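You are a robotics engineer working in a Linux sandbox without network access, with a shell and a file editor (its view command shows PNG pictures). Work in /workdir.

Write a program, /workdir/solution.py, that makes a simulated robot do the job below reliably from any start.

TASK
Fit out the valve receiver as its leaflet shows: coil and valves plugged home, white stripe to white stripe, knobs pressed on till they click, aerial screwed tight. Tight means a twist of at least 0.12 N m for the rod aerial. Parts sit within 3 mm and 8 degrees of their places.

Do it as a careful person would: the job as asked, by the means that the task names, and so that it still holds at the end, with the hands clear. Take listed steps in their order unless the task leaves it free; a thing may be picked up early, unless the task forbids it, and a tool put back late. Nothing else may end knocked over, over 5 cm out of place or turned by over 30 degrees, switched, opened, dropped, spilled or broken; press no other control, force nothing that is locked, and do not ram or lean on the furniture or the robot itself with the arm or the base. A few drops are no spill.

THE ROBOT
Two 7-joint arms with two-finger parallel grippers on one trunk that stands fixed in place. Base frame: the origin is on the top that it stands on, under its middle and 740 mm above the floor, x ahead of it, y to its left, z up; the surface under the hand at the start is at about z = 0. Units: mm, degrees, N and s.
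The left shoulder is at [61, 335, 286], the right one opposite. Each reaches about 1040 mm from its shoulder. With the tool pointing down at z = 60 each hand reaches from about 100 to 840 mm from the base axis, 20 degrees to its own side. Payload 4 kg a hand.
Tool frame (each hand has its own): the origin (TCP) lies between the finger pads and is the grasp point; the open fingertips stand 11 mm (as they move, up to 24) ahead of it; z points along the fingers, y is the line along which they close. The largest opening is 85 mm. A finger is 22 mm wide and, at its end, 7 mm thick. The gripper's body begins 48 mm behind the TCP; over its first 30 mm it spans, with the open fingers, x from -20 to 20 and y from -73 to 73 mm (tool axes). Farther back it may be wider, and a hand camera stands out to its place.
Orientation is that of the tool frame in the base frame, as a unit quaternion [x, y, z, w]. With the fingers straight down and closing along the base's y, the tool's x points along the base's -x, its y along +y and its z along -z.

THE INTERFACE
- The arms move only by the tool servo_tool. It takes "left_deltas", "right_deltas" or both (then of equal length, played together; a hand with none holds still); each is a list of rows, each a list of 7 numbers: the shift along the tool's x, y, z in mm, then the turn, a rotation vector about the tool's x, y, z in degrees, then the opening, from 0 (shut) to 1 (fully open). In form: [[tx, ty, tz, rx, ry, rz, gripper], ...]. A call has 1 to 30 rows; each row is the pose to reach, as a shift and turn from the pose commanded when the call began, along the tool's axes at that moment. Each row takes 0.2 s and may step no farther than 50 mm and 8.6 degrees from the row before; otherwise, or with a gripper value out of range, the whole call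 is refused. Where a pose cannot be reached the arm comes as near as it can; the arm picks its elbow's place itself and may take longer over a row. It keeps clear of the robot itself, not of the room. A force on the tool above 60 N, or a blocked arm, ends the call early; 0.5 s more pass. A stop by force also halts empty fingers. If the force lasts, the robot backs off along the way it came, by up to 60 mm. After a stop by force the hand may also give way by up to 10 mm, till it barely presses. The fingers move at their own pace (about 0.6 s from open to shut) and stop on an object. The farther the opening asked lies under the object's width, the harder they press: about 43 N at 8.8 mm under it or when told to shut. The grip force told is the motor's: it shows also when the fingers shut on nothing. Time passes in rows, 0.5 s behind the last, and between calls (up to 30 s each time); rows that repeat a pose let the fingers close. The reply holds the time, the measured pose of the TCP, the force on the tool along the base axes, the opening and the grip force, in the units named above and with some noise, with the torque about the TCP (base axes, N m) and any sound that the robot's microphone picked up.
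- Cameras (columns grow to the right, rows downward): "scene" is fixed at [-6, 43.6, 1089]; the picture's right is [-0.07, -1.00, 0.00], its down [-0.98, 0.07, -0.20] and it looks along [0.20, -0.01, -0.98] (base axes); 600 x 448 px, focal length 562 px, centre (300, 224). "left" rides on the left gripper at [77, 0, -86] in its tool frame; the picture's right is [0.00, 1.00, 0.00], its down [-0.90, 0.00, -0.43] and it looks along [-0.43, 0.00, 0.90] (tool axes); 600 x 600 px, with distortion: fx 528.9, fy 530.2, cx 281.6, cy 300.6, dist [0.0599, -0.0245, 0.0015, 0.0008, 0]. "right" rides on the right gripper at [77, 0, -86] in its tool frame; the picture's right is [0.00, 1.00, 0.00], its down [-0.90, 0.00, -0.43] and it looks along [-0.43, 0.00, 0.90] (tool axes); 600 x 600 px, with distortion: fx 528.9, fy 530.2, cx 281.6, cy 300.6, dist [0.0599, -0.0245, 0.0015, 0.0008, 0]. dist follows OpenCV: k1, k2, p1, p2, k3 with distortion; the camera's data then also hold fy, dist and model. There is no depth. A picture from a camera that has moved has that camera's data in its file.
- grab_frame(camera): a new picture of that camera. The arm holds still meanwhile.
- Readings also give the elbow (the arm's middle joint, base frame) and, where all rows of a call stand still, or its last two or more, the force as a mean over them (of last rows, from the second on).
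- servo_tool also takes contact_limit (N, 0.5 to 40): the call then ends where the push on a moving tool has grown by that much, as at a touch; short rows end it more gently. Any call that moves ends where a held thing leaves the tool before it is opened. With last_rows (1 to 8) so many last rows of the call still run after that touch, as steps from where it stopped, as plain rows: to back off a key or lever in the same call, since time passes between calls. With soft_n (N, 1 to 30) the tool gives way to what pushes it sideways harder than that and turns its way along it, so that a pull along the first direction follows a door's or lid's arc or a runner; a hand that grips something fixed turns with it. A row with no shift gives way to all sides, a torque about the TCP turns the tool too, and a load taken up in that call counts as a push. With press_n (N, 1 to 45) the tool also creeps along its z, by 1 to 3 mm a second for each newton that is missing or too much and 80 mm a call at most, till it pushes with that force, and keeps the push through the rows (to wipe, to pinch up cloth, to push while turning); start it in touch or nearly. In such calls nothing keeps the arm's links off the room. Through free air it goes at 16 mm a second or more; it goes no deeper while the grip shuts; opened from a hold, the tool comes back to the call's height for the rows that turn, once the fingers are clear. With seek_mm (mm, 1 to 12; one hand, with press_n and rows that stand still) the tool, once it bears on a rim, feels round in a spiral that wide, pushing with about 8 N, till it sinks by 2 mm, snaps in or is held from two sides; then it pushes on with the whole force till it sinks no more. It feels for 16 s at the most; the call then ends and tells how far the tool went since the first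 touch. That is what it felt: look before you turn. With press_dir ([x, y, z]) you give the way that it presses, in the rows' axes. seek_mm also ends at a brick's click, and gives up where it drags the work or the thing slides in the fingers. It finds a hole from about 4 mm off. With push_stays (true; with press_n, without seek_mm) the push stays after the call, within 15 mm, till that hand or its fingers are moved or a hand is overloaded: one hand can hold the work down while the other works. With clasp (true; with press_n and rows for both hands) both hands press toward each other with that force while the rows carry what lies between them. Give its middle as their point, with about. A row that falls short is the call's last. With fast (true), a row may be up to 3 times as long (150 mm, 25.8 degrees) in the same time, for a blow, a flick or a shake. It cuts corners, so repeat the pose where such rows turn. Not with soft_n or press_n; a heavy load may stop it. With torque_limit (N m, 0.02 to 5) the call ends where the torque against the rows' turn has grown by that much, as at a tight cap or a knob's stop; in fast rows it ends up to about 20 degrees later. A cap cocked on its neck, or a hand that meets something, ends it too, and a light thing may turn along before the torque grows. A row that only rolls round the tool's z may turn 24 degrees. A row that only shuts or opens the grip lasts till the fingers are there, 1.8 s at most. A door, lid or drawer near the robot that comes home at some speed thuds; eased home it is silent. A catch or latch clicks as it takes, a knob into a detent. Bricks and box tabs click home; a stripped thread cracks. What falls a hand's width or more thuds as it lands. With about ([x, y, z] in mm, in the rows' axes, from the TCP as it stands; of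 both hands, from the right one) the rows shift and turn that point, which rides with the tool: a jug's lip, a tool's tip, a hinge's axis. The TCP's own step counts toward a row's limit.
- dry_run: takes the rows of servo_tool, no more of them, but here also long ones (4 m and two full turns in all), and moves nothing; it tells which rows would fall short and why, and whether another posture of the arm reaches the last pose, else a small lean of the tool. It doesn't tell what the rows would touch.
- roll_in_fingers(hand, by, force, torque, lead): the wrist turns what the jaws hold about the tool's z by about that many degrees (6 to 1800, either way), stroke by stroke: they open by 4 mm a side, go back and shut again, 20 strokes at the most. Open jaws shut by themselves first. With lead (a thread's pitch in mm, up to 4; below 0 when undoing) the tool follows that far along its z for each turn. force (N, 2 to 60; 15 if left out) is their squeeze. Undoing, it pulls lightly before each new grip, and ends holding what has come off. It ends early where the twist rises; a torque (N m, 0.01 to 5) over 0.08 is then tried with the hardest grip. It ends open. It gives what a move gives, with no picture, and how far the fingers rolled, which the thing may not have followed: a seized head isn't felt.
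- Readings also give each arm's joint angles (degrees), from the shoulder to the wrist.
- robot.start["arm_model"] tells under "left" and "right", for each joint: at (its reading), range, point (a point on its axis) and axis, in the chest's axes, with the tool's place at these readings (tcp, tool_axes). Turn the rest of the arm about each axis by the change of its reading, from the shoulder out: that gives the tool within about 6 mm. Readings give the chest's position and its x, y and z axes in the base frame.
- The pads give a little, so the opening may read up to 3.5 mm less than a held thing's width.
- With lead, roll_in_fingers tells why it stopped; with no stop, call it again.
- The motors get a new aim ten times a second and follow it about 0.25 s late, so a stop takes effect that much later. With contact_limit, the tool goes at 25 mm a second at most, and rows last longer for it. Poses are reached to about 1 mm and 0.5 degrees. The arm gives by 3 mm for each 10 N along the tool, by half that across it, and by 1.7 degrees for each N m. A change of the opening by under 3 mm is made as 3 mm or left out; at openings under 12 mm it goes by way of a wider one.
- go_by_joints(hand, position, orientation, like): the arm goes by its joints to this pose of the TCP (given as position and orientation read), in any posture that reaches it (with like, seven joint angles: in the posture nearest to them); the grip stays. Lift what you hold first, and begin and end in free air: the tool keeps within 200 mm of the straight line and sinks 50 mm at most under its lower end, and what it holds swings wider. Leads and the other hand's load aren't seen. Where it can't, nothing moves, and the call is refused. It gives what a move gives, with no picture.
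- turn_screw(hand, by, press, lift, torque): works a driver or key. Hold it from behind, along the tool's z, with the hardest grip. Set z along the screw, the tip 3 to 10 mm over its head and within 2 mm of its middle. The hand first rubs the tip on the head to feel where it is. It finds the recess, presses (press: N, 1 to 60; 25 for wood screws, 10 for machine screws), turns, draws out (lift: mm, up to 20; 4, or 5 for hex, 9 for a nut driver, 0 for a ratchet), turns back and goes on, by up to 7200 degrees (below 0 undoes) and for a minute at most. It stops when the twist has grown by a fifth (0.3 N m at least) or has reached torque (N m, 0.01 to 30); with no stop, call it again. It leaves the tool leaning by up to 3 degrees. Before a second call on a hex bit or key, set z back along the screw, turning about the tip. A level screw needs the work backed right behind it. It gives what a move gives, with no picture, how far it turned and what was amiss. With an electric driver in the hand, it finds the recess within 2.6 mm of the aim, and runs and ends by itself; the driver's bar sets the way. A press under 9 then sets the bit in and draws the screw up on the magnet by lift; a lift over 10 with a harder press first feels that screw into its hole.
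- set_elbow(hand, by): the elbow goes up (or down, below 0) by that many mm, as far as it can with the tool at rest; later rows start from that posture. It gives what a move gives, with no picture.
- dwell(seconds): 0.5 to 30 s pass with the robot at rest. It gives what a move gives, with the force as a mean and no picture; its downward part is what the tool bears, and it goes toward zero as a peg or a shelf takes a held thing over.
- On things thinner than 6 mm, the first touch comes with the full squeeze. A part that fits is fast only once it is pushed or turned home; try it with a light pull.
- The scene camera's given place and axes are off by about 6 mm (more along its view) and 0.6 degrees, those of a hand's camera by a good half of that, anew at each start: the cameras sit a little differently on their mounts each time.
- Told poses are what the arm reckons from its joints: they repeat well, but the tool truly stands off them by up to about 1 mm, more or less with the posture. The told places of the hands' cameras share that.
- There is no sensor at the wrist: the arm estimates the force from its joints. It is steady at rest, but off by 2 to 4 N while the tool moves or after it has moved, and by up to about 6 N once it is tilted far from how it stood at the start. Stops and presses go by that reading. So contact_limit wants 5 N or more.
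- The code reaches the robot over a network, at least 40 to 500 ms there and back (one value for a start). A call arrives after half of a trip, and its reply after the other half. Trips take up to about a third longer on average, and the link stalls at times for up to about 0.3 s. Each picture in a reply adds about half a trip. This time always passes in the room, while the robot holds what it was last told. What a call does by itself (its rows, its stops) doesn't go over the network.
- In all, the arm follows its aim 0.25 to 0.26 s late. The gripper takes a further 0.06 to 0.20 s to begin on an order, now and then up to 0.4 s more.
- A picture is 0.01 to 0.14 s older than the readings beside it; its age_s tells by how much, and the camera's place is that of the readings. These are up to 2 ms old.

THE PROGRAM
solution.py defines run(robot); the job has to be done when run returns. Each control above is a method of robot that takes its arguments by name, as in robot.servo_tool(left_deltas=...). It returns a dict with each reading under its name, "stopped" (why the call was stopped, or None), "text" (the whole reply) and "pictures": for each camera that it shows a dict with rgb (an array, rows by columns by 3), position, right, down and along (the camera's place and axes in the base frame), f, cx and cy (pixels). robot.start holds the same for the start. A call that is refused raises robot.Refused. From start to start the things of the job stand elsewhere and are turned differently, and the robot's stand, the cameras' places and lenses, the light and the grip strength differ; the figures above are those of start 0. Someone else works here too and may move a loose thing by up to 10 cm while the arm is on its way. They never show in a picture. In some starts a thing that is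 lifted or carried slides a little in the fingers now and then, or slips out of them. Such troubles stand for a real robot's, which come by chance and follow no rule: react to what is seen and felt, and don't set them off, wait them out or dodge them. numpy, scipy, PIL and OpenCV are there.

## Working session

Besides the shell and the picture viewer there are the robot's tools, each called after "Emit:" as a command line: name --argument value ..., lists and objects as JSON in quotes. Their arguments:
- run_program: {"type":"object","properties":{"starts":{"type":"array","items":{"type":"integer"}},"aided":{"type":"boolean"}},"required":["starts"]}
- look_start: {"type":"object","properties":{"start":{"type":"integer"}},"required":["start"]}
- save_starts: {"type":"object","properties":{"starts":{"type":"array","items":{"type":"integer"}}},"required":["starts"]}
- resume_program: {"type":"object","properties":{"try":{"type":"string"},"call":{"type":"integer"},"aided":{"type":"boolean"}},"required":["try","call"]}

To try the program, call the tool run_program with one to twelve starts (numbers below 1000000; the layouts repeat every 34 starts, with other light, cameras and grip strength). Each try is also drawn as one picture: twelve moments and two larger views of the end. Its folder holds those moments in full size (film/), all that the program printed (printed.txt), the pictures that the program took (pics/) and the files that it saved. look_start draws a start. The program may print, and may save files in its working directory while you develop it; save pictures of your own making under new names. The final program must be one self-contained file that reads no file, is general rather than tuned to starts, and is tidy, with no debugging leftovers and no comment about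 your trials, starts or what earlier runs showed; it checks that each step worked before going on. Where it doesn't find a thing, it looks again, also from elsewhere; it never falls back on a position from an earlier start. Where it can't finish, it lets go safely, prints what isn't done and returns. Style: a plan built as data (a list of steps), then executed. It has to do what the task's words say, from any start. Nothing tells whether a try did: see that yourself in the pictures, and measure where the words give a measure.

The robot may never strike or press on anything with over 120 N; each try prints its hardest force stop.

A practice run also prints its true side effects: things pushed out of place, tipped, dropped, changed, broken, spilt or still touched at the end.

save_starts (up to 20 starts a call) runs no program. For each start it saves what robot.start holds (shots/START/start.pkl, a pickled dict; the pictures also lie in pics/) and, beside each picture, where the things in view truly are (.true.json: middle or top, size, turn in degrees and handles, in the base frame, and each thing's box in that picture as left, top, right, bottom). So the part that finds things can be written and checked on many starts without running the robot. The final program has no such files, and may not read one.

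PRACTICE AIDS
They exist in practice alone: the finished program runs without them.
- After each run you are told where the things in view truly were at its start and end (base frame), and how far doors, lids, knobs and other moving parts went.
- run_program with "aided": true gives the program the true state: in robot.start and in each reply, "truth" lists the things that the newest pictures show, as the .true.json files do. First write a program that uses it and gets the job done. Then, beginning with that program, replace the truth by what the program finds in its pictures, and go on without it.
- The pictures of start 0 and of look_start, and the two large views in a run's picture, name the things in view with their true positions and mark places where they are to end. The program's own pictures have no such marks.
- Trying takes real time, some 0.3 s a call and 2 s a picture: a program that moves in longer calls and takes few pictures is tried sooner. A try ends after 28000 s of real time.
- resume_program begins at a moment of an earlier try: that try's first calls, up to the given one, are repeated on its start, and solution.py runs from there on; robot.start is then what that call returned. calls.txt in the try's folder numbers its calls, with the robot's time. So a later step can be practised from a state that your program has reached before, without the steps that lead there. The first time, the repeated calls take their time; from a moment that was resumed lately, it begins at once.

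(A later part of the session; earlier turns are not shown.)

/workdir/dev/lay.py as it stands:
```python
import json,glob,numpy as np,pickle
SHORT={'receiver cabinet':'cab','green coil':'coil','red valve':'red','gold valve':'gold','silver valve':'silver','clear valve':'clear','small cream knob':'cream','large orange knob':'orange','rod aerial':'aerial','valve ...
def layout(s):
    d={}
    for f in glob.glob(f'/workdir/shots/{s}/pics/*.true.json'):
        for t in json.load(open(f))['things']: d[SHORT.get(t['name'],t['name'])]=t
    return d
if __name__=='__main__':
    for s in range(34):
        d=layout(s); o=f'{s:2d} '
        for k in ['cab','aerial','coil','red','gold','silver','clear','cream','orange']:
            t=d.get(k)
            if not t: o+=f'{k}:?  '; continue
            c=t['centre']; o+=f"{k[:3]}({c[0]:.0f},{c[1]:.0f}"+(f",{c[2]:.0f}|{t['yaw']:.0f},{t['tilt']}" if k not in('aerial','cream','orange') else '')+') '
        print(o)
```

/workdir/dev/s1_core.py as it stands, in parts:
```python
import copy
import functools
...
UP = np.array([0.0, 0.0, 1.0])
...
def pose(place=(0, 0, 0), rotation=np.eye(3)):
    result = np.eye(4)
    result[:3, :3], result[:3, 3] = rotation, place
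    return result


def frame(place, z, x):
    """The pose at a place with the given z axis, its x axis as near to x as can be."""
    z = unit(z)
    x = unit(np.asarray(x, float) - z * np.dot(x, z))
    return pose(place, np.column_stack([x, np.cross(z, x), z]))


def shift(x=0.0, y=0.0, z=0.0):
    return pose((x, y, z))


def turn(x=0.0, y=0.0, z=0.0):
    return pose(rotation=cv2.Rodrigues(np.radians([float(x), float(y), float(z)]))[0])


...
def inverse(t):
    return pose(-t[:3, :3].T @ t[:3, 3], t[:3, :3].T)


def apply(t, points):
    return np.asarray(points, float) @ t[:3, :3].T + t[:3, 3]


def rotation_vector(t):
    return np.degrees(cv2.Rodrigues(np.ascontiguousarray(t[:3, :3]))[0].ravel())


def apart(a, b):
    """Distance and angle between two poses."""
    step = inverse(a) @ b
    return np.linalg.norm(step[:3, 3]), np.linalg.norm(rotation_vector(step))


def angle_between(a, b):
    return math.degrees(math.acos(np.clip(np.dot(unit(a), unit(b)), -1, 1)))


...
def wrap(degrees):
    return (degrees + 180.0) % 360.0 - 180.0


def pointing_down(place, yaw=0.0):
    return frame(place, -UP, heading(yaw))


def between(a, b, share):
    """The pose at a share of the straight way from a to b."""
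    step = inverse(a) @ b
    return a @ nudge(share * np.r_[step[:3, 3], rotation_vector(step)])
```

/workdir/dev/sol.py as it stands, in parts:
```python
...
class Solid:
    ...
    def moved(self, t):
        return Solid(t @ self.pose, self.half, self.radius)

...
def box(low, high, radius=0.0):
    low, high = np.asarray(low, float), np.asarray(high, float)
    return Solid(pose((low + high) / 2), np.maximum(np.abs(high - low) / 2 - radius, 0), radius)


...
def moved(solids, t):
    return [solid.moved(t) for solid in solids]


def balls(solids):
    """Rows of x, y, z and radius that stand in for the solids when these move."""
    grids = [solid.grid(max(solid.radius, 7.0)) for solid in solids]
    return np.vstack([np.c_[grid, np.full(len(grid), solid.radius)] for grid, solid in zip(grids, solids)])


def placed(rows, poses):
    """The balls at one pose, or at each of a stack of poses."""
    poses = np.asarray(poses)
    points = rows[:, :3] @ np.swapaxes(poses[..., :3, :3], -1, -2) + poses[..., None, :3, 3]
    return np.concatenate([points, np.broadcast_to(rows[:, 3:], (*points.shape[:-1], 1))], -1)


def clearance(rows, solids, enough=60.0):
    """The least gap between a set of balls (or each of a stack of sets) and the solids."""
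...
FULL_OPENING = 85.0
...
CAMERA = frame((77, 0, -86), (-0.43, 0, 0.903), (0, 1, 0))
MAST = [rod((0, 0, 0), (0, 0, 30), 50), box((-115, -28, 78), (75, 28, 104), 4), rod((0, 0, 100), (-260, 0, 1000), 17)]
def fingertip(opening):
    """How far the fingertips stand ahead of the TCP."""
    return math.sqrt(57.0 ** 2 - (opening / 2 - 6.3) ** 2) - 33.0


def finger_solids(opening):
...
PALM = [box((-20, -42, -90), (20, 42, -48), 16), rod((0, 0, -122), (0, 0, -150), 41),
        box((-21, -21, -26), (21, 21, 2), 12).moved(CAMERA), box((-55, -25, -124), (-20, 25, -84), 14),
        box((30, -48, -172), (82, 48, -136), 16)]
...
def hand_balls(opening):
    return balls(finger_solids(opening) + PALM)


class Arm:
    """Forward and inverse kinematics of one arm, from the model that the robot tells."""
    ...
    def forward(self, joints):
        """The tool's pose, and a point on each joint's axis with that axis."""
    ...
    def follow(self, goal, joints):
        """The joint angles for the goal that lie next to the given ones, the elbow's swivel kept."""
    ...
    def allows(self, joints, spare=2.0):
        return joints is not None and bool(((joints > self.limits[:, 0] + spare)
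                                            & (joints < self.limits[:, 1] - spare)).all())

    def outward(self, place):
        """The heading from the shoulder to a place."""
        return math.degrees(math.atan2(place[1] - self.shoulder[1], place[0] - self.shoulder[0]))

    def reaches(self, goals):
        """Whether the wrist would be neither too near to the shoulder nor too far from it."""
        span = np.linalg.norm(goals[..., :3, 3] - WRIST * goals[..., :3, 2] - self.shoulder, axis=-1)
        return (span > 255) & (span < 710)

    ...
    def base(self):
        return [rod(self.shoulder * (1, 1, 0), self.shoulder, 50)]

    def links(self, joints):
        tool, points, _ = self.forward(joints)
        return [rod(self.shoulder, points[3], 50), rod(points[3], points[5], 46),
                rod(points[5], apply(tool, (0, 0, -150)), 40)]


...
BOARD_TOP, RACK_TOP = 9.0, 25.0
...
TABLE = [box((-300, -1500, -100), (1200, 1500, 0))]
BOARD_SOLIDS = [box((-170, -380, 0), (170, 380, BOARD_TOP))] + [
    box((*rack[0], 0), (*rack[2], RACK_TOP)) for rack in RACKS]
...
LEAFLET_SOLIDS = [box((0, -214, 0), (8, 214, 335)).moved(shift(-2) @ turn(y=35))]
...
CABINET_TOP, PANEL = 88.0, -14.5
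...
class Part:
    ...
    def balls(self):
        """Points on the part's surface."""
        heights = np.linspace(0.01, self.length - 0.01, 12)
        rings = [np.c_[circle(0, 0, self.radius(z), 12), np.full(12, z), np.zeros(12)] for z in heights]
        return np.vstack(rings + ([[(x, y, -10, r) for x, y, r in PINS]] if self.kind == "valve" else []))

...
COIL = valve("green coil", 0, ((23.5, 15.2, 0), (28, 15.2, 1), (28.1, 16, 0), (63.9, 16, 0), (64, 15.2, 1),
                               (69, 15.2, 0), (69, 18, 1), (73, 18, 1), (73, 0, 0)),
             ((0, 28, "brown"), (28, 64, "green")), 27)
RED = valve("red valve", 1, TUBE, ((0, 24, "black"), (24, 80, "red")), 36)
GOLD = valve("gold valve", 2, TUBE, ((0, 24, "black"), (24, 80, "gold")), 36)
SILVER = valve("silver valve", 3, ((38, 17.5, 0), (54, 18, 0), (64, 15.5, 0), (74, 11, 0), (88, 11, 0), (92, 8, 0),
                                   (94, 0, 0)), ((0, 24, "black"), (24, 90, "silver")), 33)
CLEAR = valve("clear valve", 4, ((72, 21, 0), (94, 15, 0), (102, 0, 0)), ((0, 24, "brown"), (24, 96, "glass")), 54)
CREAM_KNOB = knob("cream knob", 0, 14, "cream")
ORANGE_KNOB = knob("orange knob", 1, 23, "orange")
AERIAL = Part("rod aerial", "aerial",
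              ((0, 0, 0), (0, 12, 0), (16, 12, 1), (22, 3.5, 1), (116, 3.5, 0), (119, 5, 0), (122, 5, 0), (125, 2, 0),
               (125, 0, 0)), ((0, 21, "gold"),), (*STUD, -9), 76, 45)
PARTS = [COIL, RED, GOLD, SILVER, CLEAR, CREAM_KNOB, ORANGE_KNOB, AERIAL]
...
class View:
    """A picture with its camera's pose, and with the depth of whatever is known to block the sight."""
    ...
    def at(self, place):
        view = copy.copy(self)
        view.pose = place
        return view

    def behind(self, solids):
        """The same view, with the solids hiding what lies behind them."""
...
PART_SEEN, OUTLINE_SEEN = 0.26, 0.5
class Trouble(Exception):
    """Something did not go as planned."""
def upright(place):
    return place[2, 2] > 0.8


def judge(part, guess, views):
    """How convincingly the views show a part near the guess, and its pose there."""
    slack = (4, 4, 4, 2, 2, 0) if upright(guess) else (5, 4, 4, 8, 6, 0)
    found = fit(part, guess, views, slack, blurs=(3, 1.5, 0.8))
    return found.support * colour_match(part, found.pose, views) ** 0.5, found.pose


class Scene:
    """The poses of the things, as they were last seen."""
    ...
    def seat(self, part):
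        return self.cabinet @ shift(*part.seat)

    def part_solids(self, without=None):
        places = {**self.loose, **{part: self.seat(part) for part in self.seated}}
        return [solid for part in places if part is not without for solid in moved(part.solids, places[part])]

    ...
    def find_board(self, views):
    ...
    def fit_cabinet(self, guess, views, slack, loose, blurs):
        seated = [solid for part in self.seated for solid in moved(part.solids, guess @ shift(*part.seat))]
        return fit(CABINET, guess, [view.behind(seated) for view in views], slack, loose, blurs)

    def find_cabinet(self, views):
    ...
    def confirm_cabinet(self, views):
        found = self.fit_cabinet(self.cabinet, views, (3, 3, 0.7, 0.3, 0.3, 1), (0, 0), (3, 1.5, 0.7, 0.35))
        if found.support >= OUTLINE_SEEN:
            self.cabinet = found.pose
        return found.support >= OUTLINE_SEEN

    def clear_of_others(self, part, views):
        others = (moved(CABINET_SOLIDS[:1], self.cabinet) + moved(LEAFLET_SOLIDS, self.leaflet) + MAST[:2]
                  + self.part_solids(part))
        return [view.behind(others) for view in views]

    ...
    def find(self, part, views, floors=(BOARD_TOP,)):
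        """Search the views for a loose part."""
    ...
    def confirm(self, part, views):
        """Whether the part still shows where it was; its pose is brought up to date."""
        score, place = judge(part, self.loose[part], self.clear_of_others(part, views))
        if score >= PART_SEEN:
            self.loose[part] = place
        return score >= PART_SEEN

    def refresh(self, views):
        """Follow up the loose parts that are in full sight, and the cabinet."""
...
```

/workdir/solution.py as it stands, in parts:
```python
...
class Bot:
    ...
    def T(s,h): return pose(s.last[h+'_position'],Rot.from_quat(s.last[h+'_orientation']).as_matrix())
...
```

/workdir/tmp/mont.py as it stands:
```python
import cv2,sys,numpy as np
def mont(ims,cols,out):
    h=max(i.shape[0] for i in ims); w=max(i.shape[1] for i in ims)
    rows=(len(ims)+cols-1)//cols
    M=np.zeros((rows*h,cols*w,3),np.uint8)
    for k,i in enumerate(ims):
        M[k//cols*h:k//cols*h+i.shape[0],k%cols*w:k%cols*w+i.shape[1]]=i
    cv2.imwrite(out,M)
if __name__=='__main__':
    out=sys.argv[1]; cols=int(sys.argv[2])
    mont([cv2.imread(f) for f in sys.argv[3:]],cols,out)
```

```bash
cd /workdir && cat > dev/s6_hand.py <<'E'


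# ---------------------------------------------------------------------------------------------
# Moving a hand
# ---------------------------------------------------------------------------------------------

CRUISE = 220.0  # above everything that stands on the table
SWIVELS = (0, 25, -25, 50, -50)


def aimed(eye, along, up):
    """The tool's pose at which its camera stands at the eye and looks along a direction."""
    return frame(eye, along, np.cross(along, up)) @ inverse(CAMERA)


class Hand:
    """One arm with its gripper, its camera and what it holds."""

    def __init__(self, robot, side, scene):
        self.robot, self.side, self.scene = robot, side, scene
        self.arm = Arm(robot.start["arm_model"][side], np.array(robot.start["chest position"]))
        self.sign = 1 if side == "left" else -1
        self.other, self.mount, self.opening = None, np.eye(4), FULL_OPENING
        self.part, self.hold = None, None  # what it holds, and that thing's pose in the tool's frame
        self.read(robot.start)

    def read(self, reply):
        self.pose = pose(reply[f"{self.side}_position"],
                         Rotation.from_quat(reply[f"{self.side}_orientation"]).as_matrix())
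        self.joints = np.array(reply[f"{self.side}_joint angles"])
        self.width, self.twist = reply[f"{self.side}_grip_width"], reply[f"{self.side}_ft_torque"][2]

    def command(self, name, **arguments):
        """Give the robot an order; returns the text of its reply."""
        try:
            reply = getattr(self.robot, name)(**arguments)
        except self.robot.Refused as refusal:
            raise Trouble(f"the {self.side} arm refused a move: {refusal}") from refusal
        for hand in (self, self.other):
            hand.read(reply)
            if hand.part and hand.width < 0.5 * hand.part.width(hand.part.crown, hand.part.crown + 30):
                part, hand.part = hand.part, None
                raise Trouble(f"the {part.name} slipped out of the {hand.side} hand")
        return reply["text"]

    def look(self):
        view = View(self.side, self.robot.grab_frame(camera=self.side)["pictures"][self.side], self.mount)
        return view.behind(moved(finger_solids(self.width), self.pose) + self.other.solids(with_part=False))

    def solids(self, with_part=True):
        load = moved(self.part.solids, self.hold) if self.part and with_part else []
        return (self.arm.base() + self.arm.links(self.joints)
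                + moved(finger_solids(self.width) + PALM + load, self.pose))

    def body(self):
        """The balls that move with the tool, in its frame."""
        rows = hand_balls(round(self.width))
        return np.vstack([rows, placed(self.part.balls, self.hold)]) if self.part else rows

    def surroundings(self, without=None):
        return self.scene.solids(without) + MAST + self.arm.base() + self.other.solids()

    def links_clear(self, joints, solids):
        return clearance(balls(self.arm.links(joints)), solids, 10) > 5

    def posture(self, goals, solids):
        """Joint angles for the first of the goals from which the arm can go on through the others, or None."""
        for swivel in SWIVELS:
            joints = first = self.arm.posture(goals[0], swivel)
            for goal in goals[1:]:
                if self.arm.allows(joints):
                    joints = self.arm.follow(goal, joints) if self.arm.reaches(goal) else None
            if self.arm.allows(joints) and self.links_clear(first, solids) and self.links_clear(joints, solids):
                return first
        return None

    def beyond_own_arm(self):
        return self.scene.solids() + MAST + self.other.solids()

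    def raised(self, place, height=CRUISE):
        """The pose straight above, at which the hand and its load are no lower than the height."""
        rows = placed(self.body(), place)
        return shift(z=max(0.0, height - (rows[:, 2] - rows[:, 3]).min())) @ place

    def free_between(self, start, end):
        """Whether the arm can go evenly by its joints from one posture to another."""
        steps = np.linspace(start, end, 3 + int(np.abs(end - start)[:6].max() / 2 + abs(end[6] - start[6]) / 10))
        gaps = clearance(placed(self.body(), [self.arm.forward(joints)[0] for joints in steps]), self.surroundings(), 20)
        solids = self.beyond_own_arm()
        return (gaps.min() > min(gaps[0], gaps[-1], 20) - 2
                and all(self.links_clear(joints, solids) for joints in steps[3::4]))

    def route(self, stops, onward):
        """Postures for the stops if the way through them is free, else None."""
        postures, solids = [self.joints], self.beyond_own_arm()
        for stop in stops:
            joints = self.posture([stop, *onward] if stop is stops[-1] else [stop], solids)
            if joints is None or not self.free_between(postures[-1], joints):
                return None
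            postures.append(joints)
        return postures[1:]

    def travel(self, goal, onward=()):
        """Go through free air to a pose from which the onward ones can be reached, over the top if need be."""
        ways = [[]] + [way for height in (CRUISE, CRUISE + 60) for here, there in
                       [(self.raised(self.pose, height), self.raised(goal, height))]
                       for way in ([there], [here], [here, there], [here, self.rest()], [here, self.rest(), there])]
        for way in ways:
            postures = self.route(way + [goal], onward)
            if postures is not None:
                break
        else:
            raise Trouble(f"the {self.side} arm finds no free way")
        for stop, joints in zip(way + [goal], postures):
            if np.abs(joints - self.joints).max() > 1.5:
                self.command("go_by_joints", hand=self.side, position=stop[:3, 3].tolist(), like=joints.tolist(),
                             orientation=Rotation.from_matrix(stop[:3, :3]).as_quat().tolist())
        self.settle(goal, 3.0)

    def rest(self):
        place = (340, 330 * self.sign, 0) if self.scene.board is None else apply(self.scene.board,
                                                                                (-10, 420 * self.sign, 0))
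        return pointing_down(place + 330 * UP, self.arm.outward(place))

    def park(self):
        if apart(self.pose, self.rest())[0] > 20:
            self.travel(self.rest())

    def rows(self, rows, **options):
        rows = [[*map(float, row), self.opening / FULL_OPENING] for row in rows]
        return self.command("servo_tool", **{f"{self.side}_deltas": rows}, **options)

    def slide(self, goal, step=35.0, **options):
        """Go straight to a pose, by so many mm in each row."""
        way = inverse(self.pose) @ goal
        distance, angle = apart(self.pose, goal)
        count = min(29, max(1, math.ceil(distance / step), math.ceil(angle / 6)))
        shares = np.r_[np.arange(1, count + 1) / count, 1]
        return self.rows(shares[:, None] * np.r_[way[:3, 3], rotation_vector(way)], **options)

    def settle(self, goal, tolerance=0.7, step=35.0):
        """Go straight to a pose and make sure of being there."""
        for _ in range(3):
            distance, angle = apart(self.pose, goal)
            if distance < tolerance and angle < tolerance:
                return
            if "stopped" in self.slide(goal, step):
                break
        if max(apart(self.pose, goal)) > max(tolerance, 2.5):
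            raise Trouble(f"the {self.side} hand did not get where it should")

    def touch_down(self, goal, step=5.0, force=6.0):
        """Go straight towards a pose till something is touched; returns how far short of it the hand is."""
        self.slide(goal, step, contact_limit=force)
        return apart(self.pose, goal)[0]

    def press(self, direction, force, **options):
        """Press along a direction of the base frame; returns whether something snapped home."""
        return "snap" in self.rows(np.zeros((6, 6)), press_n=force,
                                   press_dir=(direction @ self.pose[:3, :3]).tolist(), **options)

    def set_jaws(self, opening):
        if opening != self.opening:
            self.opening = min(opening, FULL_OPENING)
            self.rows(np.zeros((1, 6)))

    def grip(self, part, place, width):
        """Shut the fingers on a part that should be so wide between them."""
        self.set_jaws(0)
        if not width - 6 < self.width < width + 4 or self.width < 3:
            self.set_jaws(width + 14)
            raise Trouble(f"the {self.side} hand did not get hold of the {part.name}")
        self.part, self.hold = part, inverse(self.pose) @ place
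        self.hold[1, 3] -= self.hold[1, 3] + self.hold[1, 2] * self.held_at()

    def held_at(self):
        """The height on the held part that is nearest to the pads."""
        return (apply(inverse(self.hold), (0, 0, fingertip(self.width) - 11)))[2]

    def release(self, spare=12.0):
        self.part = None
        self.set_jaws(self.width + spare)

    def withdraw(self, back=60.0):
        """Back out along the fingers, and rise above the things on the table."""
        if clearance(placed(self.body(), self.pose), self.surroundings()) < 25 and back:
            self.slide(self.pose @ shift(z=-back))
        self.slide(self.raised(self.pose))
E
cat > dev/s7_grasp.py <<'E'


# ---------------------------------------------------------------------------------------------
# Choosing where and how to hold
# ---------------------------------------------------------------------------------------------

APPROACH = 60.0
STAGE = np.array([350.0, 0.0, 275.0])  # where the hands meet


@dataclass
class Grasp:
    hand: Hand
    tool: np.ndarray
    width: float
    opening: float
    cost: float

    def above(self):
        """Where the straight approach along the fingers begins."""
        return self.tool @ shift(z=-APPROACH)

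    def hover(self):
        return shift(z=max(30.0, CRUISE + 25 - self.above()[2, 3])) @ self.above()


def grip_pose(height, azimuth, pitch, depth, width):
    """The tool's pose on a part: from above at pitch 0, from the side at 90, the tips so deep past its axis."""
    return shift(z=height) @ turn(z=azimuth) @ turn(y=180 + pitch) @ shift(z=depth - fingertip(width))


def crown_grip(part, azimuth, pitch=0.0):
    width = part.width(part.crown, part.crown + 37)
    return grip_pose(part.crown + 8, azimuth, pitch, 8, width), width


def grips_on(part, place, anywhere):
    """Ways to hold a resting part: their awkwardness, the tool's pose and the width between the pads."""
    if upright(place):
        for azimuth, pitch in itertools.product(range(0, 360, 15), (0, 8, -8, 16, -16, 24, -24)):
            grip, width = crown_grip(part, azimuth, pitch)
            yield abs(pitch) / 2, place @ grip, width
        return
    place = frame(place[:3, 3], place[:3, 2], UP)
    heights = np.arange(6, part.length - 12, 12) if anywhere else part.waist + np.array([0, -4, 3])
    for height, roll, lean, side, depth in itertools.product(heights, (0, 12, -12, 24, -24, 36, -36),
                                                             (0, 12, -12, 24, -24, 36, -36), (0, 1), (10, 7, 4)):
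        width = part.width(height - 11, height + 11)
        grip = grip_pose(height, roll + 180 * side, (90 + lean) * (1 - 2 * side), depth, width)
        off = abs(height - part.middle) / 10 if anywhere else abs(height - part.waist) / 3
        yield off + (abs(roll) + abs(lean)) / 6 + (10 - depth) / 2 + (1 - side), place @ grip, width


def crowding(gap, wanted):
    """The cost of having less room than is wanted; without end where there is none."""
    return np.where(gap > 0.7, 30 * np.clip(1 - gap / wanted, 0, 1) ** 2, np.inf)


def best_grasp(scene, part, hands, anywhere, failed):
    """The least awkward grasp on a loose part that one of the hands can reach with room to spare, or None."""
    floor = TABLE + moved(BOARD_SOLIDS[:1], scene.board)
    things = scene.solids(part)[2:] + MAST + hands[0].arm.base() + hands[0].other.arm.base()
    itself = moved(part.solids, scene.loose[part])
    grasps = []
    for width, group in itertools.groupby(sorted(grips_on(part, scene.loose[part], anywhere), key=lambda g: g[2]),
                                          key=lambda g: g[2]):
        costs, tools, _ = map(np.array, zip(*group))
        shut = placed(hand_balls(round(width)), tools)
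        costs = costs + crowding(clearance(shut, floor, 4), 3.0)
        costs = costs + crowding(clearance(placed(balls(PALM), tools), itself, 6), 5.0)
        tools, costs = tools[costs < np.inf], costs[costs < np.inf]
        for spare in (20, 13, 8) if len(tools) else ():
            body = placed(hand_balls(round(width + spare)), tools)
            totals = (costs + 60 / spare + crowding(clearance(body, things, 10), 8.0)
                      + crowding(clearance(body, floor, 4), 2.0))
            grasps += [Grasp(hand, tool, width, width + spare, total + reach_cost(hand, tool))
                       for hand in hands for tool, total, near in zip(tools, totals, hand.arm.reaches(tools))
                       if near and total < np.inf]
    best = None
    for grasp in sorted(grasps, key=lambda grasp: grasp.cost)[:600]:
        if best and grasp.cost > best.cost:
            break
        if any(hand is grasp.hand and max(apart(tool, grasp.tool)) < 13 for hand, tool in failed):
            continue
        way = ([between(grasp.tool, grasp.above(), share) for share in (0.15, 0.3, 0.6, 1)]
               + [between(grasp.above(), grasp.hover(), share) for share in (0.25, 0.5, 1)]
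               + [shift(z=rise) @ grasp.tool for rise in (12, 25, 50, 100)])
        grasp.cost += crowding(clearance(placed(hand_balls(round(grasp.opening)), way), things, 10).min(), 8.0)
        if grasp.cost < (best.cost if best else np.inf) and grasp.hand.posture(
                [grasp.hover(), grasp.above(), grasp.tool], scene.solids() + MAST + other_at_rest(grasp.hand)) is not None:
            best = grasp
    return best


def reach_cost(hand, tool):
    """Prefers the nearer arm, and the grasp that the hand is already set for."""
    near = np.linalg.norm(tool[:2, 3] - hand.pose[:2, 3]) < 150 and hand.pose[2, 3] < CRUISE + 60
    return np.linalg.norm(tool[:3, 3] - hand.arm.shoulder) / 60 + (apart(hand.pose, tool)[1] / 12 if near else 0)


def other_at_rest(hand):
    return resting_solids(hand.other, tuple(np.round(hand.other.rest()[:2, 3], -1)))


@functools.lru_cache(maxsize=8)
def resting_solids(hand, _place):
    return (hand.arm.base() + hand.arm.links(hand.arm.posture(hand.rest()))
            + moved(finger_solids(FULL_OPENING) + PALM, hand.rest()))


def meetings(giver):
    """Poses of the giver at which the two hands would stand in a V, the held part's crown towards the taker."""
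    fingers, crown = inverse(giver.hold)[:3, 2], -UP
    part_v = frame(giver.held_at() * UP, fingers - crown, fingers + crown + 1e-3 * inverse(giver.hold)[:3, 1])
    for swing, lean in sorted(itertools.product((0, 15, -15), repeat=2), key=lambda pair: np.abs(pair).sum()):
        stage_v = frame(STAGE, (0, -giver.sign, 0), -UP) @ turn(x=swing) @ turn(y=lean)
        yield stage_v @ inverse(part_v) @ inverse(giver.hold)


def taking(giver, giver_pose):
    """The best grasp on the crown of the part that the giver holds at this pose, or None."""
    taker, part, place = giver.other, giver.part, giver_pose @ giver.hold
    hand = moved(finger_solids(giver.width) + PALM, giver_pose)
    grasps = []
    for azimuth in range(0, 360, 15):
        grip, width = crown_grip(part, azimuth)
        grasp = Grasp(taker, place @ grip, width, width + 24, 0)
        way = [grasp.tool @ shift(z=-back) for back in (0, 15, 30, 60)]
        gap = min(clearance(placed(hand_balls(round(opening)), way), hand, 20).min()
                  for opening in (width, grasp.opening))
        grasp.cost = crowding(gap, 15.0) + angle_between(grasp.tool[:3, 0], (1, 0, 0)) / 10
        grasps.append(grasp)
    solids = giver.scene.solids() + MAST
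    return next((grasp for grasp in sorted(grasps, key=lambda grasp: grasp.cost) if grasp.cost < np.inf
                 and taker.posture([grasp.tool @ shift(z=-part.length - 15), grasp.tool], solids) is not None), None)


def seat_pose(hand, height=0.0):
    """The tool's pose for putting the held part in its place, turned so as to have the most room."""
    part, scene, choices = hand.part, hand.scene, []
    others = scene.part_solids() + moved(LEAFLET_SOLIDS, scene.leaflet) + MAST + hand.arm.base()
    for yaw in [0] if part.kind == "valve" else range(0, 360, 10):
        tool = scene.seat(part) @ turn(z=yaw) @ inverse(hand.hold)
        way = [shift(z=rise) @ tool for rise in (0, 15, 30, 60, 90)]
        gap = clearance(placed(hand_balls(round(hand.width + 12)), way), others, 15).min()
        choices.append((30 * (1 - gap / 15) + abs(wrap(hand.arm.outward(tool[:3, 3]) - math.degrees(
            math.atan2(tool[1, 0], tool[0, 0])))) / 40, yaw, tool))
    for _, yaw, tool in sorted(choices, key=lambda choice: choice[0]):
        if hand.posture([shift(z=height) @ tool, tool], hand.beyond_own_arm()) is not None:
            return yaw
    raise Trouble(f"the {hand.side} arm does not reach the place of the {part.name}")
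E
cat > dev/s8_job.py <<'E'


# ---------------------------------------------------------------------------------------------
# The job
# ---------------------------------------------------------------------------------------------

SEARCH_ORDER = [RED, ORANGE_KNOB, COIL, AERIAL, GOLD, CREAM_KNOB, SILVER, CLEAR]  # the plainest first
SURVEY = [("left", 310), ("right", -450), ("right", -200), ("left", 50)]


class Job:
    def __init__(self, robot):
        self.scene = Scene()
        self.left, self.right = self.hands = [Hand(robot, side, self.scene) for side in ("left", "right")]
        self.left.other, self.right.other = self.right, self.left
        self.failed_grasps, self.overview = [], []

    # Looking

    def look_over_table(self, lean=0.0):
        """Pictures of the whole table from high above, looking back towards the robot by so many degrees."""
        views = []
        for side, y in SURVEY:
            hand = getattr(self, side)
            if abs(y - hand.other.pose[1, 3]) < 330:
                hand.other.park()
            hand.travel(aimed((340 + 3 * lean, y, 500), turn(y=lean)[:3, :3] @ -UP, (1, 0, 0)))
            if not hand.part:
                hand.set_jaws(FULL_OPENING)
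            views.append(hand.look().behind(hand.solids()[4:] if hand.part else []))
        return views

    def find_receiver(self):
        for lean in (0, 20, -10):
            self.overview = self.look_over_table(lean)
            if self.scene.find_board(self.overview) and self.scene.find_cabinet(self.overview):
                return
        raise Trouble("the receiver is not to be seen")

    def calibrate(self):
        """Find how each camera sits on its hand, by turning the hand over the cabinet."""
        scene, views = self.scene, []
        for hand in self.hands:
            hand.other.park()
            middle, own = np.r_[scene.cabinet[:2, 3], CRUISE + 30], []
            for swing in sorted((-110, 0, 110), key=lambda swing: swing * hand.sign):
                hand.travel(pointing_down(middle, hand.arm.outward(middle) + swing))
                own.append(hand.look())
            if not scene.confirm_cabinet(own[-1:]):
                scene.find_cabinet(own)
            found = scene.fit_cabinet(scene.cabinet, own, (3, 3, 1.5, 1, 1, 1), (3, 0.4), (5, 3, 2, 1, 0.5))
            if found.support < OUTLINE_SEEN:
                raise Trouble(f"the {hand.side} camera does not show the cabinet where it should")
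            scene.cabinet = found.pose
            views += self.remount(found.mounts, own)
        scene.find_board(self.overview)
        found = scene.fit_cabinet(scene.cabinet, views + self.overview, (3, 3, 1.5, 1, 1, 1), (3, 0.4), (2, 1, 0.5, 0.3))
        if found.support >= OUTLINE_SEEN:
            scene.cabinet = found.pose
            self.remount(found.mounts, [])

    def remount(self, mounts, views):
        for side, mount in mounts.items():
            getattr(self, side).mount = getattr(self, side).mount @ mount
        self.overview, views = ([view.at(view.pose @ mounts.get(view.camera, np.eye(4))) for view in group]
                                for group in (self.overview, views))
        return views

    def find_parts(self):
        self.scene.find_board(self.overview)
        for part in SEARCH_ORDER:
            self.scene.find(part, self.overview)

    def find_again(self, part):
        scene = self.scene
        for lean in (0, 20):
            views = self.look_over_table(lean)
            if not scene.confirm_cabinet(views):
                scene.find_cabinet(views)
            for other in SEARCH_ORDER:
                if other not in scene.seated and not (other in scene.loose and scene.confirm(other, views)):
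                    scene.loose.pop(other, None)
                    scene.find(other, views, (BOARD_TOP, CABINET_TOP + PANEL) if other is part else (BOARD_TOP,))
            if part in scene.loose:
                return
        raise Trouble(f"the {part.name} is not to be seen")

    # Getting hold of a part

    def holder(self, part):
        return next((hand for hand in self.hands if hand.part is part), None)

    def pickers(self, part):
        """The hands that may pick the part up, so that the one that ends up with it reaches its place."""
        above = pointing_down(self.scene.seat(part)[:3, 3] + (part.crown + 100) * UP)
        fitters = [hand for hand in self.hands if hand.arm.reaches(above)] or self.hands
        return fitters if upright(self.scene.loose[part]) else [hand.other for hand in fitters]

    def choose_grasp(self, part, only=None):
        """A grasp from which the part can go on to its place, or else one to move it into the open with."""
        for hands, anywhere in ((self.pickers(part), False), (self.hands, True)):
            hands = [hand for hand in hands if only in (None, hand)]
            grasp = hands and best_grasp(self.scene, part, hands, anywhere, self.failed_grasps)
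            if grasp and (anywhere or grasp.cost < 45):
                return grasp
        raise Trouble(f"there is no room to take hold of the {part.name}")

    def see_closely(self, part, views):
        """Bring what is in sight up to date, and make sure of the part."""
        self.scene.refresh(views)
        if not self.scene.confirm(part, views) and not self.scene.find(part, views):
            del self.scene.loose[part]
            raise Trouble(f"the {part.name} is not where it was")

    def close_in(self, part):
        """Bring a hand to just above the part, looking on the way; returns the grasp."""
        grasp, views = self.choose_grasp(part), []
        for _ in range(8):
            hand, goal = grasp.hand, grasp.above() if views else grasp.hover()
            if views:
                hand.set_jaws(grasp.opening)
                hand.settle(goal, 2.0)
            else:
                hand.other.park()
                hand.travel(goal, [grasp.above(), grasp.tool])
            views.append(hand.look())
            self.see_closely(part, views)
            before, grasp = grasp, self.choose_grasp(part)
            distance, angle = apart(before.tool, grasp.tool)
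            if grasp.hand is not hand or distance > 30 or angle > 30:
                hand.withdraw(0)
                views = []
            elif len(views) > 1:
                return grasp
        raise Trouble(f"the {part.name} keeps turning up elsewhere")

    def pick_up(self, part):
        if part not in self.scene.loose:
            self.find_again(part)
        grasp = self.close_in(part)
        hand = grasp.hand
        self.failed_grasps.append((hand, grasp.tool))
        hand.set_jaws(grasp.opening)
        hand.settle(between(grasp.above(), grasp.tool, 0.3))
        if hand.touch_down(grasp.tool, force=8) > 3:
            raise Trouble(f"something is in the way of the fingers at the {part.name}")
        hand.settle(grasp.tool, 1.0)
        hand.grip(part, self.scene.loose[part], grasp.width)
        self.failed_grasps.clear()
        del self.scene.loose[part]
        hand.slide(shift(z=25) @ hand.pose, 8)
        hand.withdraw(0)
        return hand

    def put_down(self, hand):
        """Lay the held part on a free spot of the board, or stand it there if it is held from above."""
        part, scene, choices = hand.part, self.scene, []
        hand.other.park()
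        if self.held_from_above(hand):
            rest = np.eye(4)
        else:
            rest = inverse(frame((0, 0, 0), -inverse(hand.hold)[:3, 2] * (1, 1, 0), UP))
        rest = shift(*-apply(rest, part.middle * UP)[:2]) @ rest
        rest = shift(z=BOARD_TOP - (placed(part.balls, rest) @ (0, 0, 1, -1)).min()) @ rest
        body = np.vstack([hand.body()[::3], hand_balls(round(hand.width + 20))[::3],
                          placed(balls([box((-38, -38, 5), (38, 38, 20), 7)]), hand.hold)])
        for x, y in itertools.product(range(-100, 101, 25), range(-330, 331, 30)):
            tools = np.array([scene.board @ shift(x, y) @ turn(z=yaw) @ rest @ inverse(hand.hold)
                              for yaw in range(0, 360, 45)])
            gaps = clearance(placed(body, tools), hand.surroundings()[2:], 30)
            choices += [(abs(x) / 40 + np.linalg.norm(tool[:2, 3] - hand.pose[:2, 3]) / 60 - gap, tool)
                        for gap, tool in zip(gaps, tools) if gap > 3 and hand.arm.reaches(tool)]
        tool = next((tool for _, tool in sorted(choices, key=lambda choice: choice[0])
                     if hand.posture([hand.raised(tool), tool], hand.beyond_own_arm()) is not None), None)
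        if tool is None:
            raise Trouble(f"there is no free spot for the {part.name}")
        hand.travel(hand.raised(tool), [tool])
        hand.settle(shift(z=20) @ tool, 2.0)
        hand.touch_down(shift(z=-4) @ tool, 2.0, 5.0)
        scene.loose[part] = hand.pose @ hand.hold
        hand.release(20)
        hand.withdraw()

    @staticmethod
    def held_from_above(hand):
        return hand.hold[2, 2] < -0.8

    def check_hold(self, hand, views, loose=(0.0, 0.0)):
        """Bring the part's pose in the hand up to date from views taken at the hand's present pose."""
        part, views = hand.part, [view.at(inverse(hand.pose) @ view.pose) for view in views]
        pads = shift(z=fingertip(hand.width) - 11)
        best = None
        for slid, swung in [(0, 0), (0, 12), (0, -12), (8, 0), (-8, 0), (0, 25), (0, -25), (16, 0), (-16, 0)]:
            guess = pads @ turn(y=swung) @ inverse(pads) @ hand.hold @ shift(z=slid)
            found = fit(part, guess, views, (2, 2, 3, 3, 3, 0), loose)
            if best is None or found.support > best.support + 0.03:
                best = found
            if best.support > 0.7:
                break
        if best.support < 0.35:
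            raise Trouble(f"the {part.name} does not show in the {hand.side} hand")
        hand.hold = best.pose

    def hand_over(self, giver):
        """The other hand takes the part by its crown."""
        taker, part = giver.other, giver.part
        self.check_hold(giver, [giver.look()])
        solids = self.scene.solids() + MAST
        meeting = next((place for place in meetings(giver)
                        if giver.posture([place], solids) is not None and taking(giver, place)), None)
        if meeting is None:
            return self.put_down(giver)
        taker.park()
        giver.travel(meeting)
        grasp = taking(giver, meeting)
        taker.set_jaws(grasp.opening)
        taker.travel(grasp.tool @ shift(z=part.crown - part.length - 25), [grasp.tool])
        self.check_hold(giver, [giver.look(), taker.look()], (0.7, 0.1))
        grasp = taking(giver, giver.pose)
        if grasp is None or apart(taker.pose, grasp.tool)[1] > 40:
            taker.park()
            raise Trouble(f"the {part.name} has shifted in the {giver.side} hand")
        taker.settle(grasp.tool @ shift(z=part.crown - part.length - 10))
        if taker.touch_down(grasp.tool, force=8) > 3:
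            raise Trouble(f"something is in the way of the fingers at the {part.name}")
        taker.grip(part, giver.pose @ giver.hold, grasp.width)
        giver.release(30)
        giver.slide(giver.pose @ shift(z=-50))

    def inspect(self, hand):
        """Show the held valve to the other camera from all sides: where are its pins, and where is its stripe?"""
        part, viewer, views = hand.part, hand.other, []
        show = frame(STAGE, (0, hand.sign, 1), (-1, 0, 0))
        shows = [show @ turn(z=spin) @ turn(y=180) @ shift(z=-part.crown - 23) for spin in (-120, 0, 120)]
        shows.sort(key=lambda place: self.roll_between(hand, place))
        viewer.set_jaws(FULL_OPENING)
        if np.linalg.norm(hand.pose[:3, 3] - STAGE) > 150:
            viewer.park()
            hand.travel(shows[0])
        viewer.travel(frame(apply(show, (0, 0, -5)), (0, hand.sign, -1), -show[:3, 2]) @ shift(z=-62))
        for place in shows:
            hand.travel(place)
            view = viewer.look()
            views.append(view.at(inverse(hand.pose) @ view.pose))
        found = fit(part, hand.hold, views, (2, 2, 4, 3, 3, 0), (1.5, 0.3))
        azimuth = stripe_azimuth(found.pose, found.views)
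        if found.support < 0.45 or azimuth is None:
            raise Trouble(f"the stripe of the {part.name} does not show")
        found = fit(dataclasses.replace(part, keyed=True), found.pose @ turn(z=azimuth + 90), found.views,
                    (1, 1, 1, 1, 1, 3), (1.0, 0.2), (1.0, 0.6, 0.35))
        hand.hold = found.pose
        viewer.park()

    @staticmethod
    def roll_between(hand, place):
        roll = hand.arm.posture(place)
        return roll[6] * -np.sign(hand.joints[6] or 1) if roll is not None else 0

    # Putting a part in its place

    def line_up(self, hand, gap):
        """Bring the held part to so far above its place; returns the tool's pose with the part at home."""
        part, scene = hand.part, self.scene
        hand.other.park()
        height = 70 + part.seat[2] * -4
        yaw = seat_pose(hand, height)

        def tool(rise):
            return scene.seat(part) @ shift(z=rise) @ turn(z=yaw) @ inverse(hand.hold)

        hand.travel(tool(height), [tool(0)])
        views = []
        for rise in (height, gap + 25):
            hand.settle(tool(rise), 1.5)
            view = hand.look()
            self.check_slip(hand, view)
            views.append(view.behind(moved(part.solids, hand.pose @ hand.hold)))
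            before = scene.cabinet
            if not scene.confirm_cabinet(views) or apart(before, scene.cabinet)[0] > 8:
                hand.withdraw(0)
                self.find_receiver()
                raise Trouble("the cabinet is not where it was")
        hand.settle(tool(gap + 3), 0.5)
        return tool(0)

    def check_slip(self, hand, view):
        part, before = hand.part, hand.hold
        self.check_hold(hand, [view])
        step = inverse(before) @ hand.hold
        if part.kind == "valve":
            if np.linalg.norm(step[:2, 3]) > 1.5 or abs(step[2, 3]) > 5:
                raise Trouble(f"the {part.name} has shifted in the {hand.side} hand")
            hand.hold = before

    def standing_proud(self, hand):
        return (inverse(self.scene.seat(hand.part)) @ hand.pose @ hand.hold)[2, 3]

    def push_home(self, hand):
        part = hand.part
        travel = 12 if part.kind == "valve" else 9
        home = self.line_up(hand, travel)
        down = -self.scene.cabinet[:3, 2]
        hand.touch_down(pose(-2 * down) @ home, 2.0)
        snapped = hand.press(down, 45 if part.kind == "knob" else 38, seek_mm=4)
        if not snapped and self.standing_proud(hand) < travel - 2:
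            snapped = hand.press(down, 45)
        if not snapped and self.standing_proud(hand) > 2:
            hand.slide(pose(-40 * down) @ hand.pose, 8)
            raise Trouble(f"the {part.name} did not go home")
        self.let_go(hand)

    def let_go(self, hand):
        self.scene.seated.append(hand.part)
        hand.release()
        hand.slide(shift(z=30) @ hand.pose, 10)
        hand.withdraw(0)

    def fetch(self, part):
        """Get the part into a hand that holds it from above; returns that hand."""
        for _ in range(8):
            hand = self.holder(part)
            if hand is None:
                self.pick_up(part)
            elif self.held_from_above(hand):
                return hand
            elif hand.held_at() < part.waist + 8:
                self.hand_over(hand)
            else:
                self.put_down(hand)
        raise Trouble(f"the {part.name} cannot be taken by its top")

    def plug_in(self, part):
        hand = self.fetch(part)
        self.inspect(hand)
        self.push_home(hand)

    def press_on(self, part):
        self.push_home(self.fetch(part))

    def screw_on(self, part):
        hand = self.fetch(part)
        home = self.line_up(hand, 7)
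        hand.touch_down(home, 1.5, 5.0)
        if not 3 < self.standing_proud(hand) < 9:
            raise Trouble("the aerial does not sit on its stud")
        hand.release(18)
        self.scene.seated.append(part)
        place = apply(self.scene.seat(part), (0, 0, 105))
        grip = frame(place, -self.scene.cabinet[:3, 2], hand.pose[:3, 0])
        hand.settle(grip)
        for _ in range(8):
            text = hand.command("roll_in_fingers", hand=hand.side, by=360, force=30, torque=0.17, lead=1.0)
        hand.set_jaws(25)
        hand.withdraw()

    def clear_hands(self):
        for hand in self.hands:
            hand.withdraw()
        for hand in self.hands:
            hand.park()

    def recover(self):
        for hand in sorted(self.hands, key=lambda hand: hand.part is not None):
            hand.withdraw(0 if hand.part else 60)


PLAN = [
    ("find the receiver", Job.find_receiver),
    ("calibrate the cameras", Job.calibrate),
    ("find the parts", Job.find_parts),
    ("plug in the green coil", Job.plug_in, COIL),
    ("plug in the red valve", Job.plug_in, RED),
    ("plug in the gold valve", Job.plug_in, GOLD),
    ("plug in the silver valve", Job.plug_in, SILVER),
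    ("plug in the clear valve", Job.plug_in, CLEAR),
    ("press on the cream knob", Job.press_on, CREAM_KNOB),
    ("press on the orange knob", Job.press_on, ORANGE_KNOB),
    ("screw on the aerial", Job.screw_on, AERIAL),
    ("take the hands clear", Job.clear_hands),
]
TRIES = 4


def attempt(job, action, *arguments):
    for _ in range(TRIES):
        try:
            action(job, *arguments)
            return True
        except Trouble as trouble:
            print(f"Trouble: {trouble}.")
            with contextlib.suppress(Trouble):
                job.recover()
    return False


def run(robot):
    job = Job(robot)
    for done, (_, action, *arguments) in enumerate(PLAN):
        if not attempt(job, action, *arguments):
            print("Not done: " + "; ".join(name for name, *_ in PLAN[done:]) + ".")
            return
    print("The receiver is fitted out.")
E
sed -i 's/^import copy$/import contextlib\nimport copy\nimport dataclasses/' dev/s1_core.py
cat > dev/wrap.py <<'E'


# ======================= DEV ONLY =======================
import pickle as _pk, time as _time, traceback as _tb, builtins as _bi
np.set_printoptions(suppress=True, precision=1, linewidth=200)
_LOG = []; _T = [0.0]; _DEPTH = [0]; _STOP_AFTER = globals().get('_STOP_AFTER')
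def log(*a): _LOG.append(f"{_T[0]:6.1f} " + '  ' * _DEPTH[0] + ' '.join(str(x) for x in a))
def _six(T): return np.r_[T[:3, 3], rotation_vector(T)]
class _Rec:
    def __init__(s, robot):
        s.r = robot; s.start = robot.start; s.Refused = robot.Refused; s.calls = []; s.truth = {}
    def __getattr__(s, name):
        def call(**k):
            try: r = getattr(s.r, name)(**k)
            except s.Refused as e:
                s.calls.append((name, k, str(e))); log('REFUSED', name, e); raise
            _T[0] = r.get('t', _T[0])
            q = dict(r); q['pictures'] = {c: {a: b for a, b in p.items() if a != 'rgb'} for c, p in r.get('pictures', {}).items()}
            s.calls.append((name, k, q))
            if name != 'grab_frame':
                h = k.get('hand') or ('left' if 'left_deltas' in k else 'right')
                extra = [l[:170] for l in r['text'].split('\n') if not l.startswith(('left', 'right', 'chest', 't:'))]
                opts = {a: b for a, b in k.items() if a in ('contact_limit', 'press_n', 'seek_mm', 'by', 'torque_limit')}
                log(f'#{len(s.calls)}', name[:5], h[0], np.array(r[h + '_position']), 'J', np.round(r[h + '_joint angles']).astype(int), 'F', np.array(r[h + '_force']), 'w', r[h + '_grip_width'], opts or '', *extra, r.get('stopped') or '')
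            else: log(f'#{len(s.calls)} pic', k['camera'])
            return r
        return call
def _trace(cls, name, after=None):
    f = getattr(cls, name)
    def g(*a, **k):
        lab = ' '.join(getattr(x, 'name', None) or getattr(x, 'side', '') for x in a if isinstance(x, (Part, Hand)))
        if after is None: log('>', name, lab); _DEPTH[0] += 1
        try: r = f(*a, **k)
        except Trouble as e:
            if not getattr(e, 'seen', 0): e.seen = 1; log('TROUBLE', e)
            raise
        finally:
            if after is None: _DEPTH[0] -= 1
        if after: log(name, lab, after(r, *a))
        return r
    setattr(cls, name, g)
_fit0 = fit
FITS = []
def fit(shape, start, views, *a, **k):
    r = _fit0(shape, start, views, *a, **k); _fit0.last = r; FITS.append((shape, start, r, len(_LOG))); del FITS[:-1]; return r
def _sc(part, S, V): return f"{judge(part, S.loose[part], S.clear_of_others(part, V))[0]:.2f} {S.loose[part][:3, 3]} {np.round(S.loose[part][:3, 2] * 100).astype(int)}" if part in S.loose else '-'
for _n in 'find_receiver calibrate find_parts find_again close_in pick_up put_down hand_over inspect line_up push_home plug_in press_on screw_on clear_hands recover start_thread run_down tighten check_seats press_down'.split():
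    if hasattr(Job, _n): _trace(Job, _n)
_trace(Scene, 'find', lambda r, S, p, V, *a: f'{r} ' + _sc(p, S, V))
_trace(Scene, 'confirm', lambda r, S, p, V: f'{r} ' + _sc(p, S, V))
_trace(Scene, 'find_cabinet', lambda r, S, V: f'{r} {_six(S.cabinet) if r else 0}')
_trace(Scene, 'confirm_cabinet', lambda r, S, V: f'{_fit0.last.support:.2f} {_six(S.cabinet)}')
_trace(Job, 'choose_grasp', lambda g, J, p, *a: f'{g.hand.side} cost {g.cost:.0f} w {g.width:.0f}/{g.opening:.0f} at {g.tool[:3, 3]} lean {angle_between(g.tool[:3, 2], -UP):.0f} on part {(inverse(J.scene.loose[p]) @ g.tool)[:3, 3]}')
_trace(Job, 'check_hold', lambda r, J, h, *a: f'{_fit0.last.support:.2f} {h.hold[:3, 3]} {np.round(h.hold[:3, 2] * 100, 1)}')
_trace(Job, 'standing_proud', lambda r, J, h: _six(inverse(J.scene.seat(h.part)) @ h.pose @ h.hold))
_sa0 = stripe_azimuth
def stripe_azimuth(*a):
    r = _sa0(*a); f = _fit0.last; log('stripe', r, f'{f.support:.2f}', f.pose[:3, 3], np.round(f.pose[:3, 2] * 100, 1), *[_six(m) for m in f.mounts.values()]); return r
PLAN[:] = [(n, getattr(Job, a.__name__ if a.__name__ != 'g' else ''), *r) for n, a, *r in PLAN]
if _STOP_AFTER: del PLAN[_STOP_AFTER:]
_run0 = run; _init0 = Job.__init__; JOB = []
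def _init(s, r): _init0(s, r); JOB.append(s)
Job.__init__ = _init
def print(*a):
    log('PRINT', *a); _bi.print(f'[{_T[0]:.0f}]', *a)
def run(robot, save=True):
    rec = _Rec(robot); t0 = _time.process_time()
    try: _run0(rec)
    except Exception: print(_tb.format_exc()[-900:])
    finally:
        if save:
            open('log.txt', 'w').write('\n'.join(_LOG))
            st = dict(robot.start); st['pictures'] = {}
            S = JOB[0].scene
            _pk.dump(dict(start=st, calls=rec.calls, scene=(S.board, S.leaflet, S.cabinet, {p.name: T for p, T in S.loose.items()}), mounts=[h.mount for h in JOB[0].hands]), open('rec.pkl', 'wb'))
        _bi.print(f'cpu {_time.process_time() - t0:.0f} t {_T[0]:.0f}')
E
cat > dev/mk.py <<'E'
import glob,sys
src=''.join(open(f).read() for f in sorted(glob.glob('/workdir/dev/s[0-9]_*.py')))
open('/workdir/dev/sol.py','w').write(src)
mode=sys.argv[1] if len(sys.argv)>1 else ''
dev=src+(f'\n_STOP_AFTER={int(sys.argv[2])}\n' if len(sys.argv)>2 else '')+open('/workdir/dev/wrap.py').read()
open('/workdir/dev/soldev.py','w').write(dev)
if mode=='dev': open('/workdir/solution.py','w').write(dev)
if mode=='final': open('/workdir/solution.py','w').write(src)
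E
python dev/mk.py && cat > tmp/t10.py <<'E'
import sys; sys.path.insert(0,'dev')
from tv import *
import sol
POS=pickle.load(open('tmp/pos16.pkl','rb'))
class R: pass
for s in range(12):
    r=R(); r.start=pickle.load(open(f'shots/{s}/start.pkl','rb')); J=Job(r); S=J.scene
    S.board,S.leaflet,S.cabinet,L=POS[s]; S.loose={p:L[p.name] for p in PARTS if p.name in L}
    o=f'{s}'; t0=time.time()
    for p in PARTS:
        if p not in S.loose: continue
        try:
            g=J.choose_grasp(p); G=inverse(S.loose[p])@g.tool
            o+=f' | {p.name[:3]} {g.hand.side[0]} c{g.cost:.0f} +{g.opening-g.width:.0f} l{angle_between(g.tool[:3,2],-UP):.0f} s{G[2,3]:.0f}'
        except Trouble as e: o+=f' | {p.name[:3]} NONE'
        del S.loose[p]; S.seated.append(p)
    print(o,round(time.time()-t0))
E
python tmp/t10.py
```

```text
0 | gre r c13 +20 l3 s54 | red l c16 +20 l18 s3 | gol r c9 +20 l0 s11 | sil l c26 +20 l14 s18 | cle l c10 +20 l12 s11 | cre l c11 +20 l2 s29 | ora r c10 +20 l8 s27 | rod r c11 +20 l8 s100 5
1 | gre r c11 +20 l8 s11 | red r c11 +20 l1 s14 | gol r c11 +20 l0 s14 | sil l c17 +20 l20 s85 | cle l c17 +20 l24 s11 | cre l c11 +20 l1 s29 | ora r c10 +20 l7 s27 | rod r c11 +20 l8 s100 4
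2 | gre r c16 +20 l24 s11 | red l c30 +20 l18 s3 | gol r c10 +20 l2 s11 | sil l c11 +20 l3 s11 | cle l c16 +20 l13 s14 | cre l c9 +20 l1 s29 | ora r c11 +20 l9 s27 | rod r c8 +20 l1 s100 3
3 | gre r c12 +20 l2 s11 | red r c17 +20 l2 s11 | gol r c11 +20 l1 s11 | sil l c15 +20 l7 s17 | cle l c10 +20 l9 s11 | cre l c10 +20 l1 s29 | rod r c8 +20 l0 s100 3
4 | gre r c20 +20 l24 s11 | red l c15 +13 l3 s66 | gol r c20 +13 l32 s25 | sil l c11 +20 l4 s11 | cle l c9 +20 l10 s11 | cre l c10 +20 l1 s29 | ora r c10 +20 l4 s27 | rod r c11 +20 l8 s100 4
5 | gre r c12 +20 l14 s8 | red l c13 +20 l24 s4 | gol r c27 +20 l17 s3 | sil l c13 +20 l2 s11 | cle l c9 +20 l6 s11 | cre l c13 +20 l10 s29 | ora r c26 +20 l2 s27 | rod r c11 +20 l7 s100 3
6 | gre r c12 +20 l1 s11 | red l c12 +20 l12 s54 | gol r c23 +13 l24 s11 | sil l c35 +8 l13 s11 | cle l c18 +20 l25 s11 | cre l c11 +20 l2 s29 | ora r c13 +20 l1 s27 | rod r c8 +20 l0 s100 4
7 | gre r c17 +20 l24 s11 | red r c19 +20 l10 s14 | gol r c12 +20 l0 s11 | sil l c18 +20 l24 s11 | cle l c23 +20 l30 s22 | cre l c11 +20 l2 s29 | ora r c10 +20 l8 s27 | rod r c8 +20 l0 s100 5
8 | gre r c12 +20 l8 s11 | red l c12 +20 l14 s8 | gol r c11 +20 l0 s11 | sil r c13 +20 l4 s14 | cle l c20 +20 l18 s7 | cre l c9 +20 l3 s29 | ora r c9 +20 l6 s27 | rod r c8 +20 l0 s100 4
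9 | gre r c9 +20 l3 s11 | red r c11 +20 l1 s11 | gol r c9 +20 l0 s59 | sil l c11 +20 l5 s11 | cle l c10 +20 l1 s76 | cre l c10 +20 l1 s29 | ora r c10 +20 l9 s27 | rod r c8 +20 l0 s100 3
10 | gre r c13 +20 l12 s4 | red l c13 +20 l10 s17 | gol r c10 +20 l1 s11 | sil l c31 +20 l12 s14 | cle l c10 +20 l6 s11 | cre l c9 +20 l1 s29 | ora r c12 +20 l3 s27 | rod r c8 +20 l0 s100 3
11 | gre r c16 +20 l12 s11 | red l c17 +20 l34 s22 | gol r c10 +20 l7 s11 | sil l c33 +20 l13 s18 | cle l c11 +20 l5 s11 | cre l c12 +20 l2 s29 | ora r c9 +20 l7 s27 | rod r c8 +20 l0 s100 5
```

```bash
cd /workdir && python - <<'E'
s=open('dev/s6_hand.py').read()
s=s.replace('''        self.hold[1, 3] -= self.hold[1, 3] + self.hold[1, 2] * self.held_at()
''','''        height, centred = self.held_at(), (1, 0, 1)
        self.hold = frame(apply(self.hold, height * UP) * centred, self.hold[:3, 2] * centred,
                          self.hold[:3, 0]) @ shift(z=-height)
''')
open('dev/s6_hand.py','w').write(s)
E
python dev/mk.py dev
```

```text
(no output)
```

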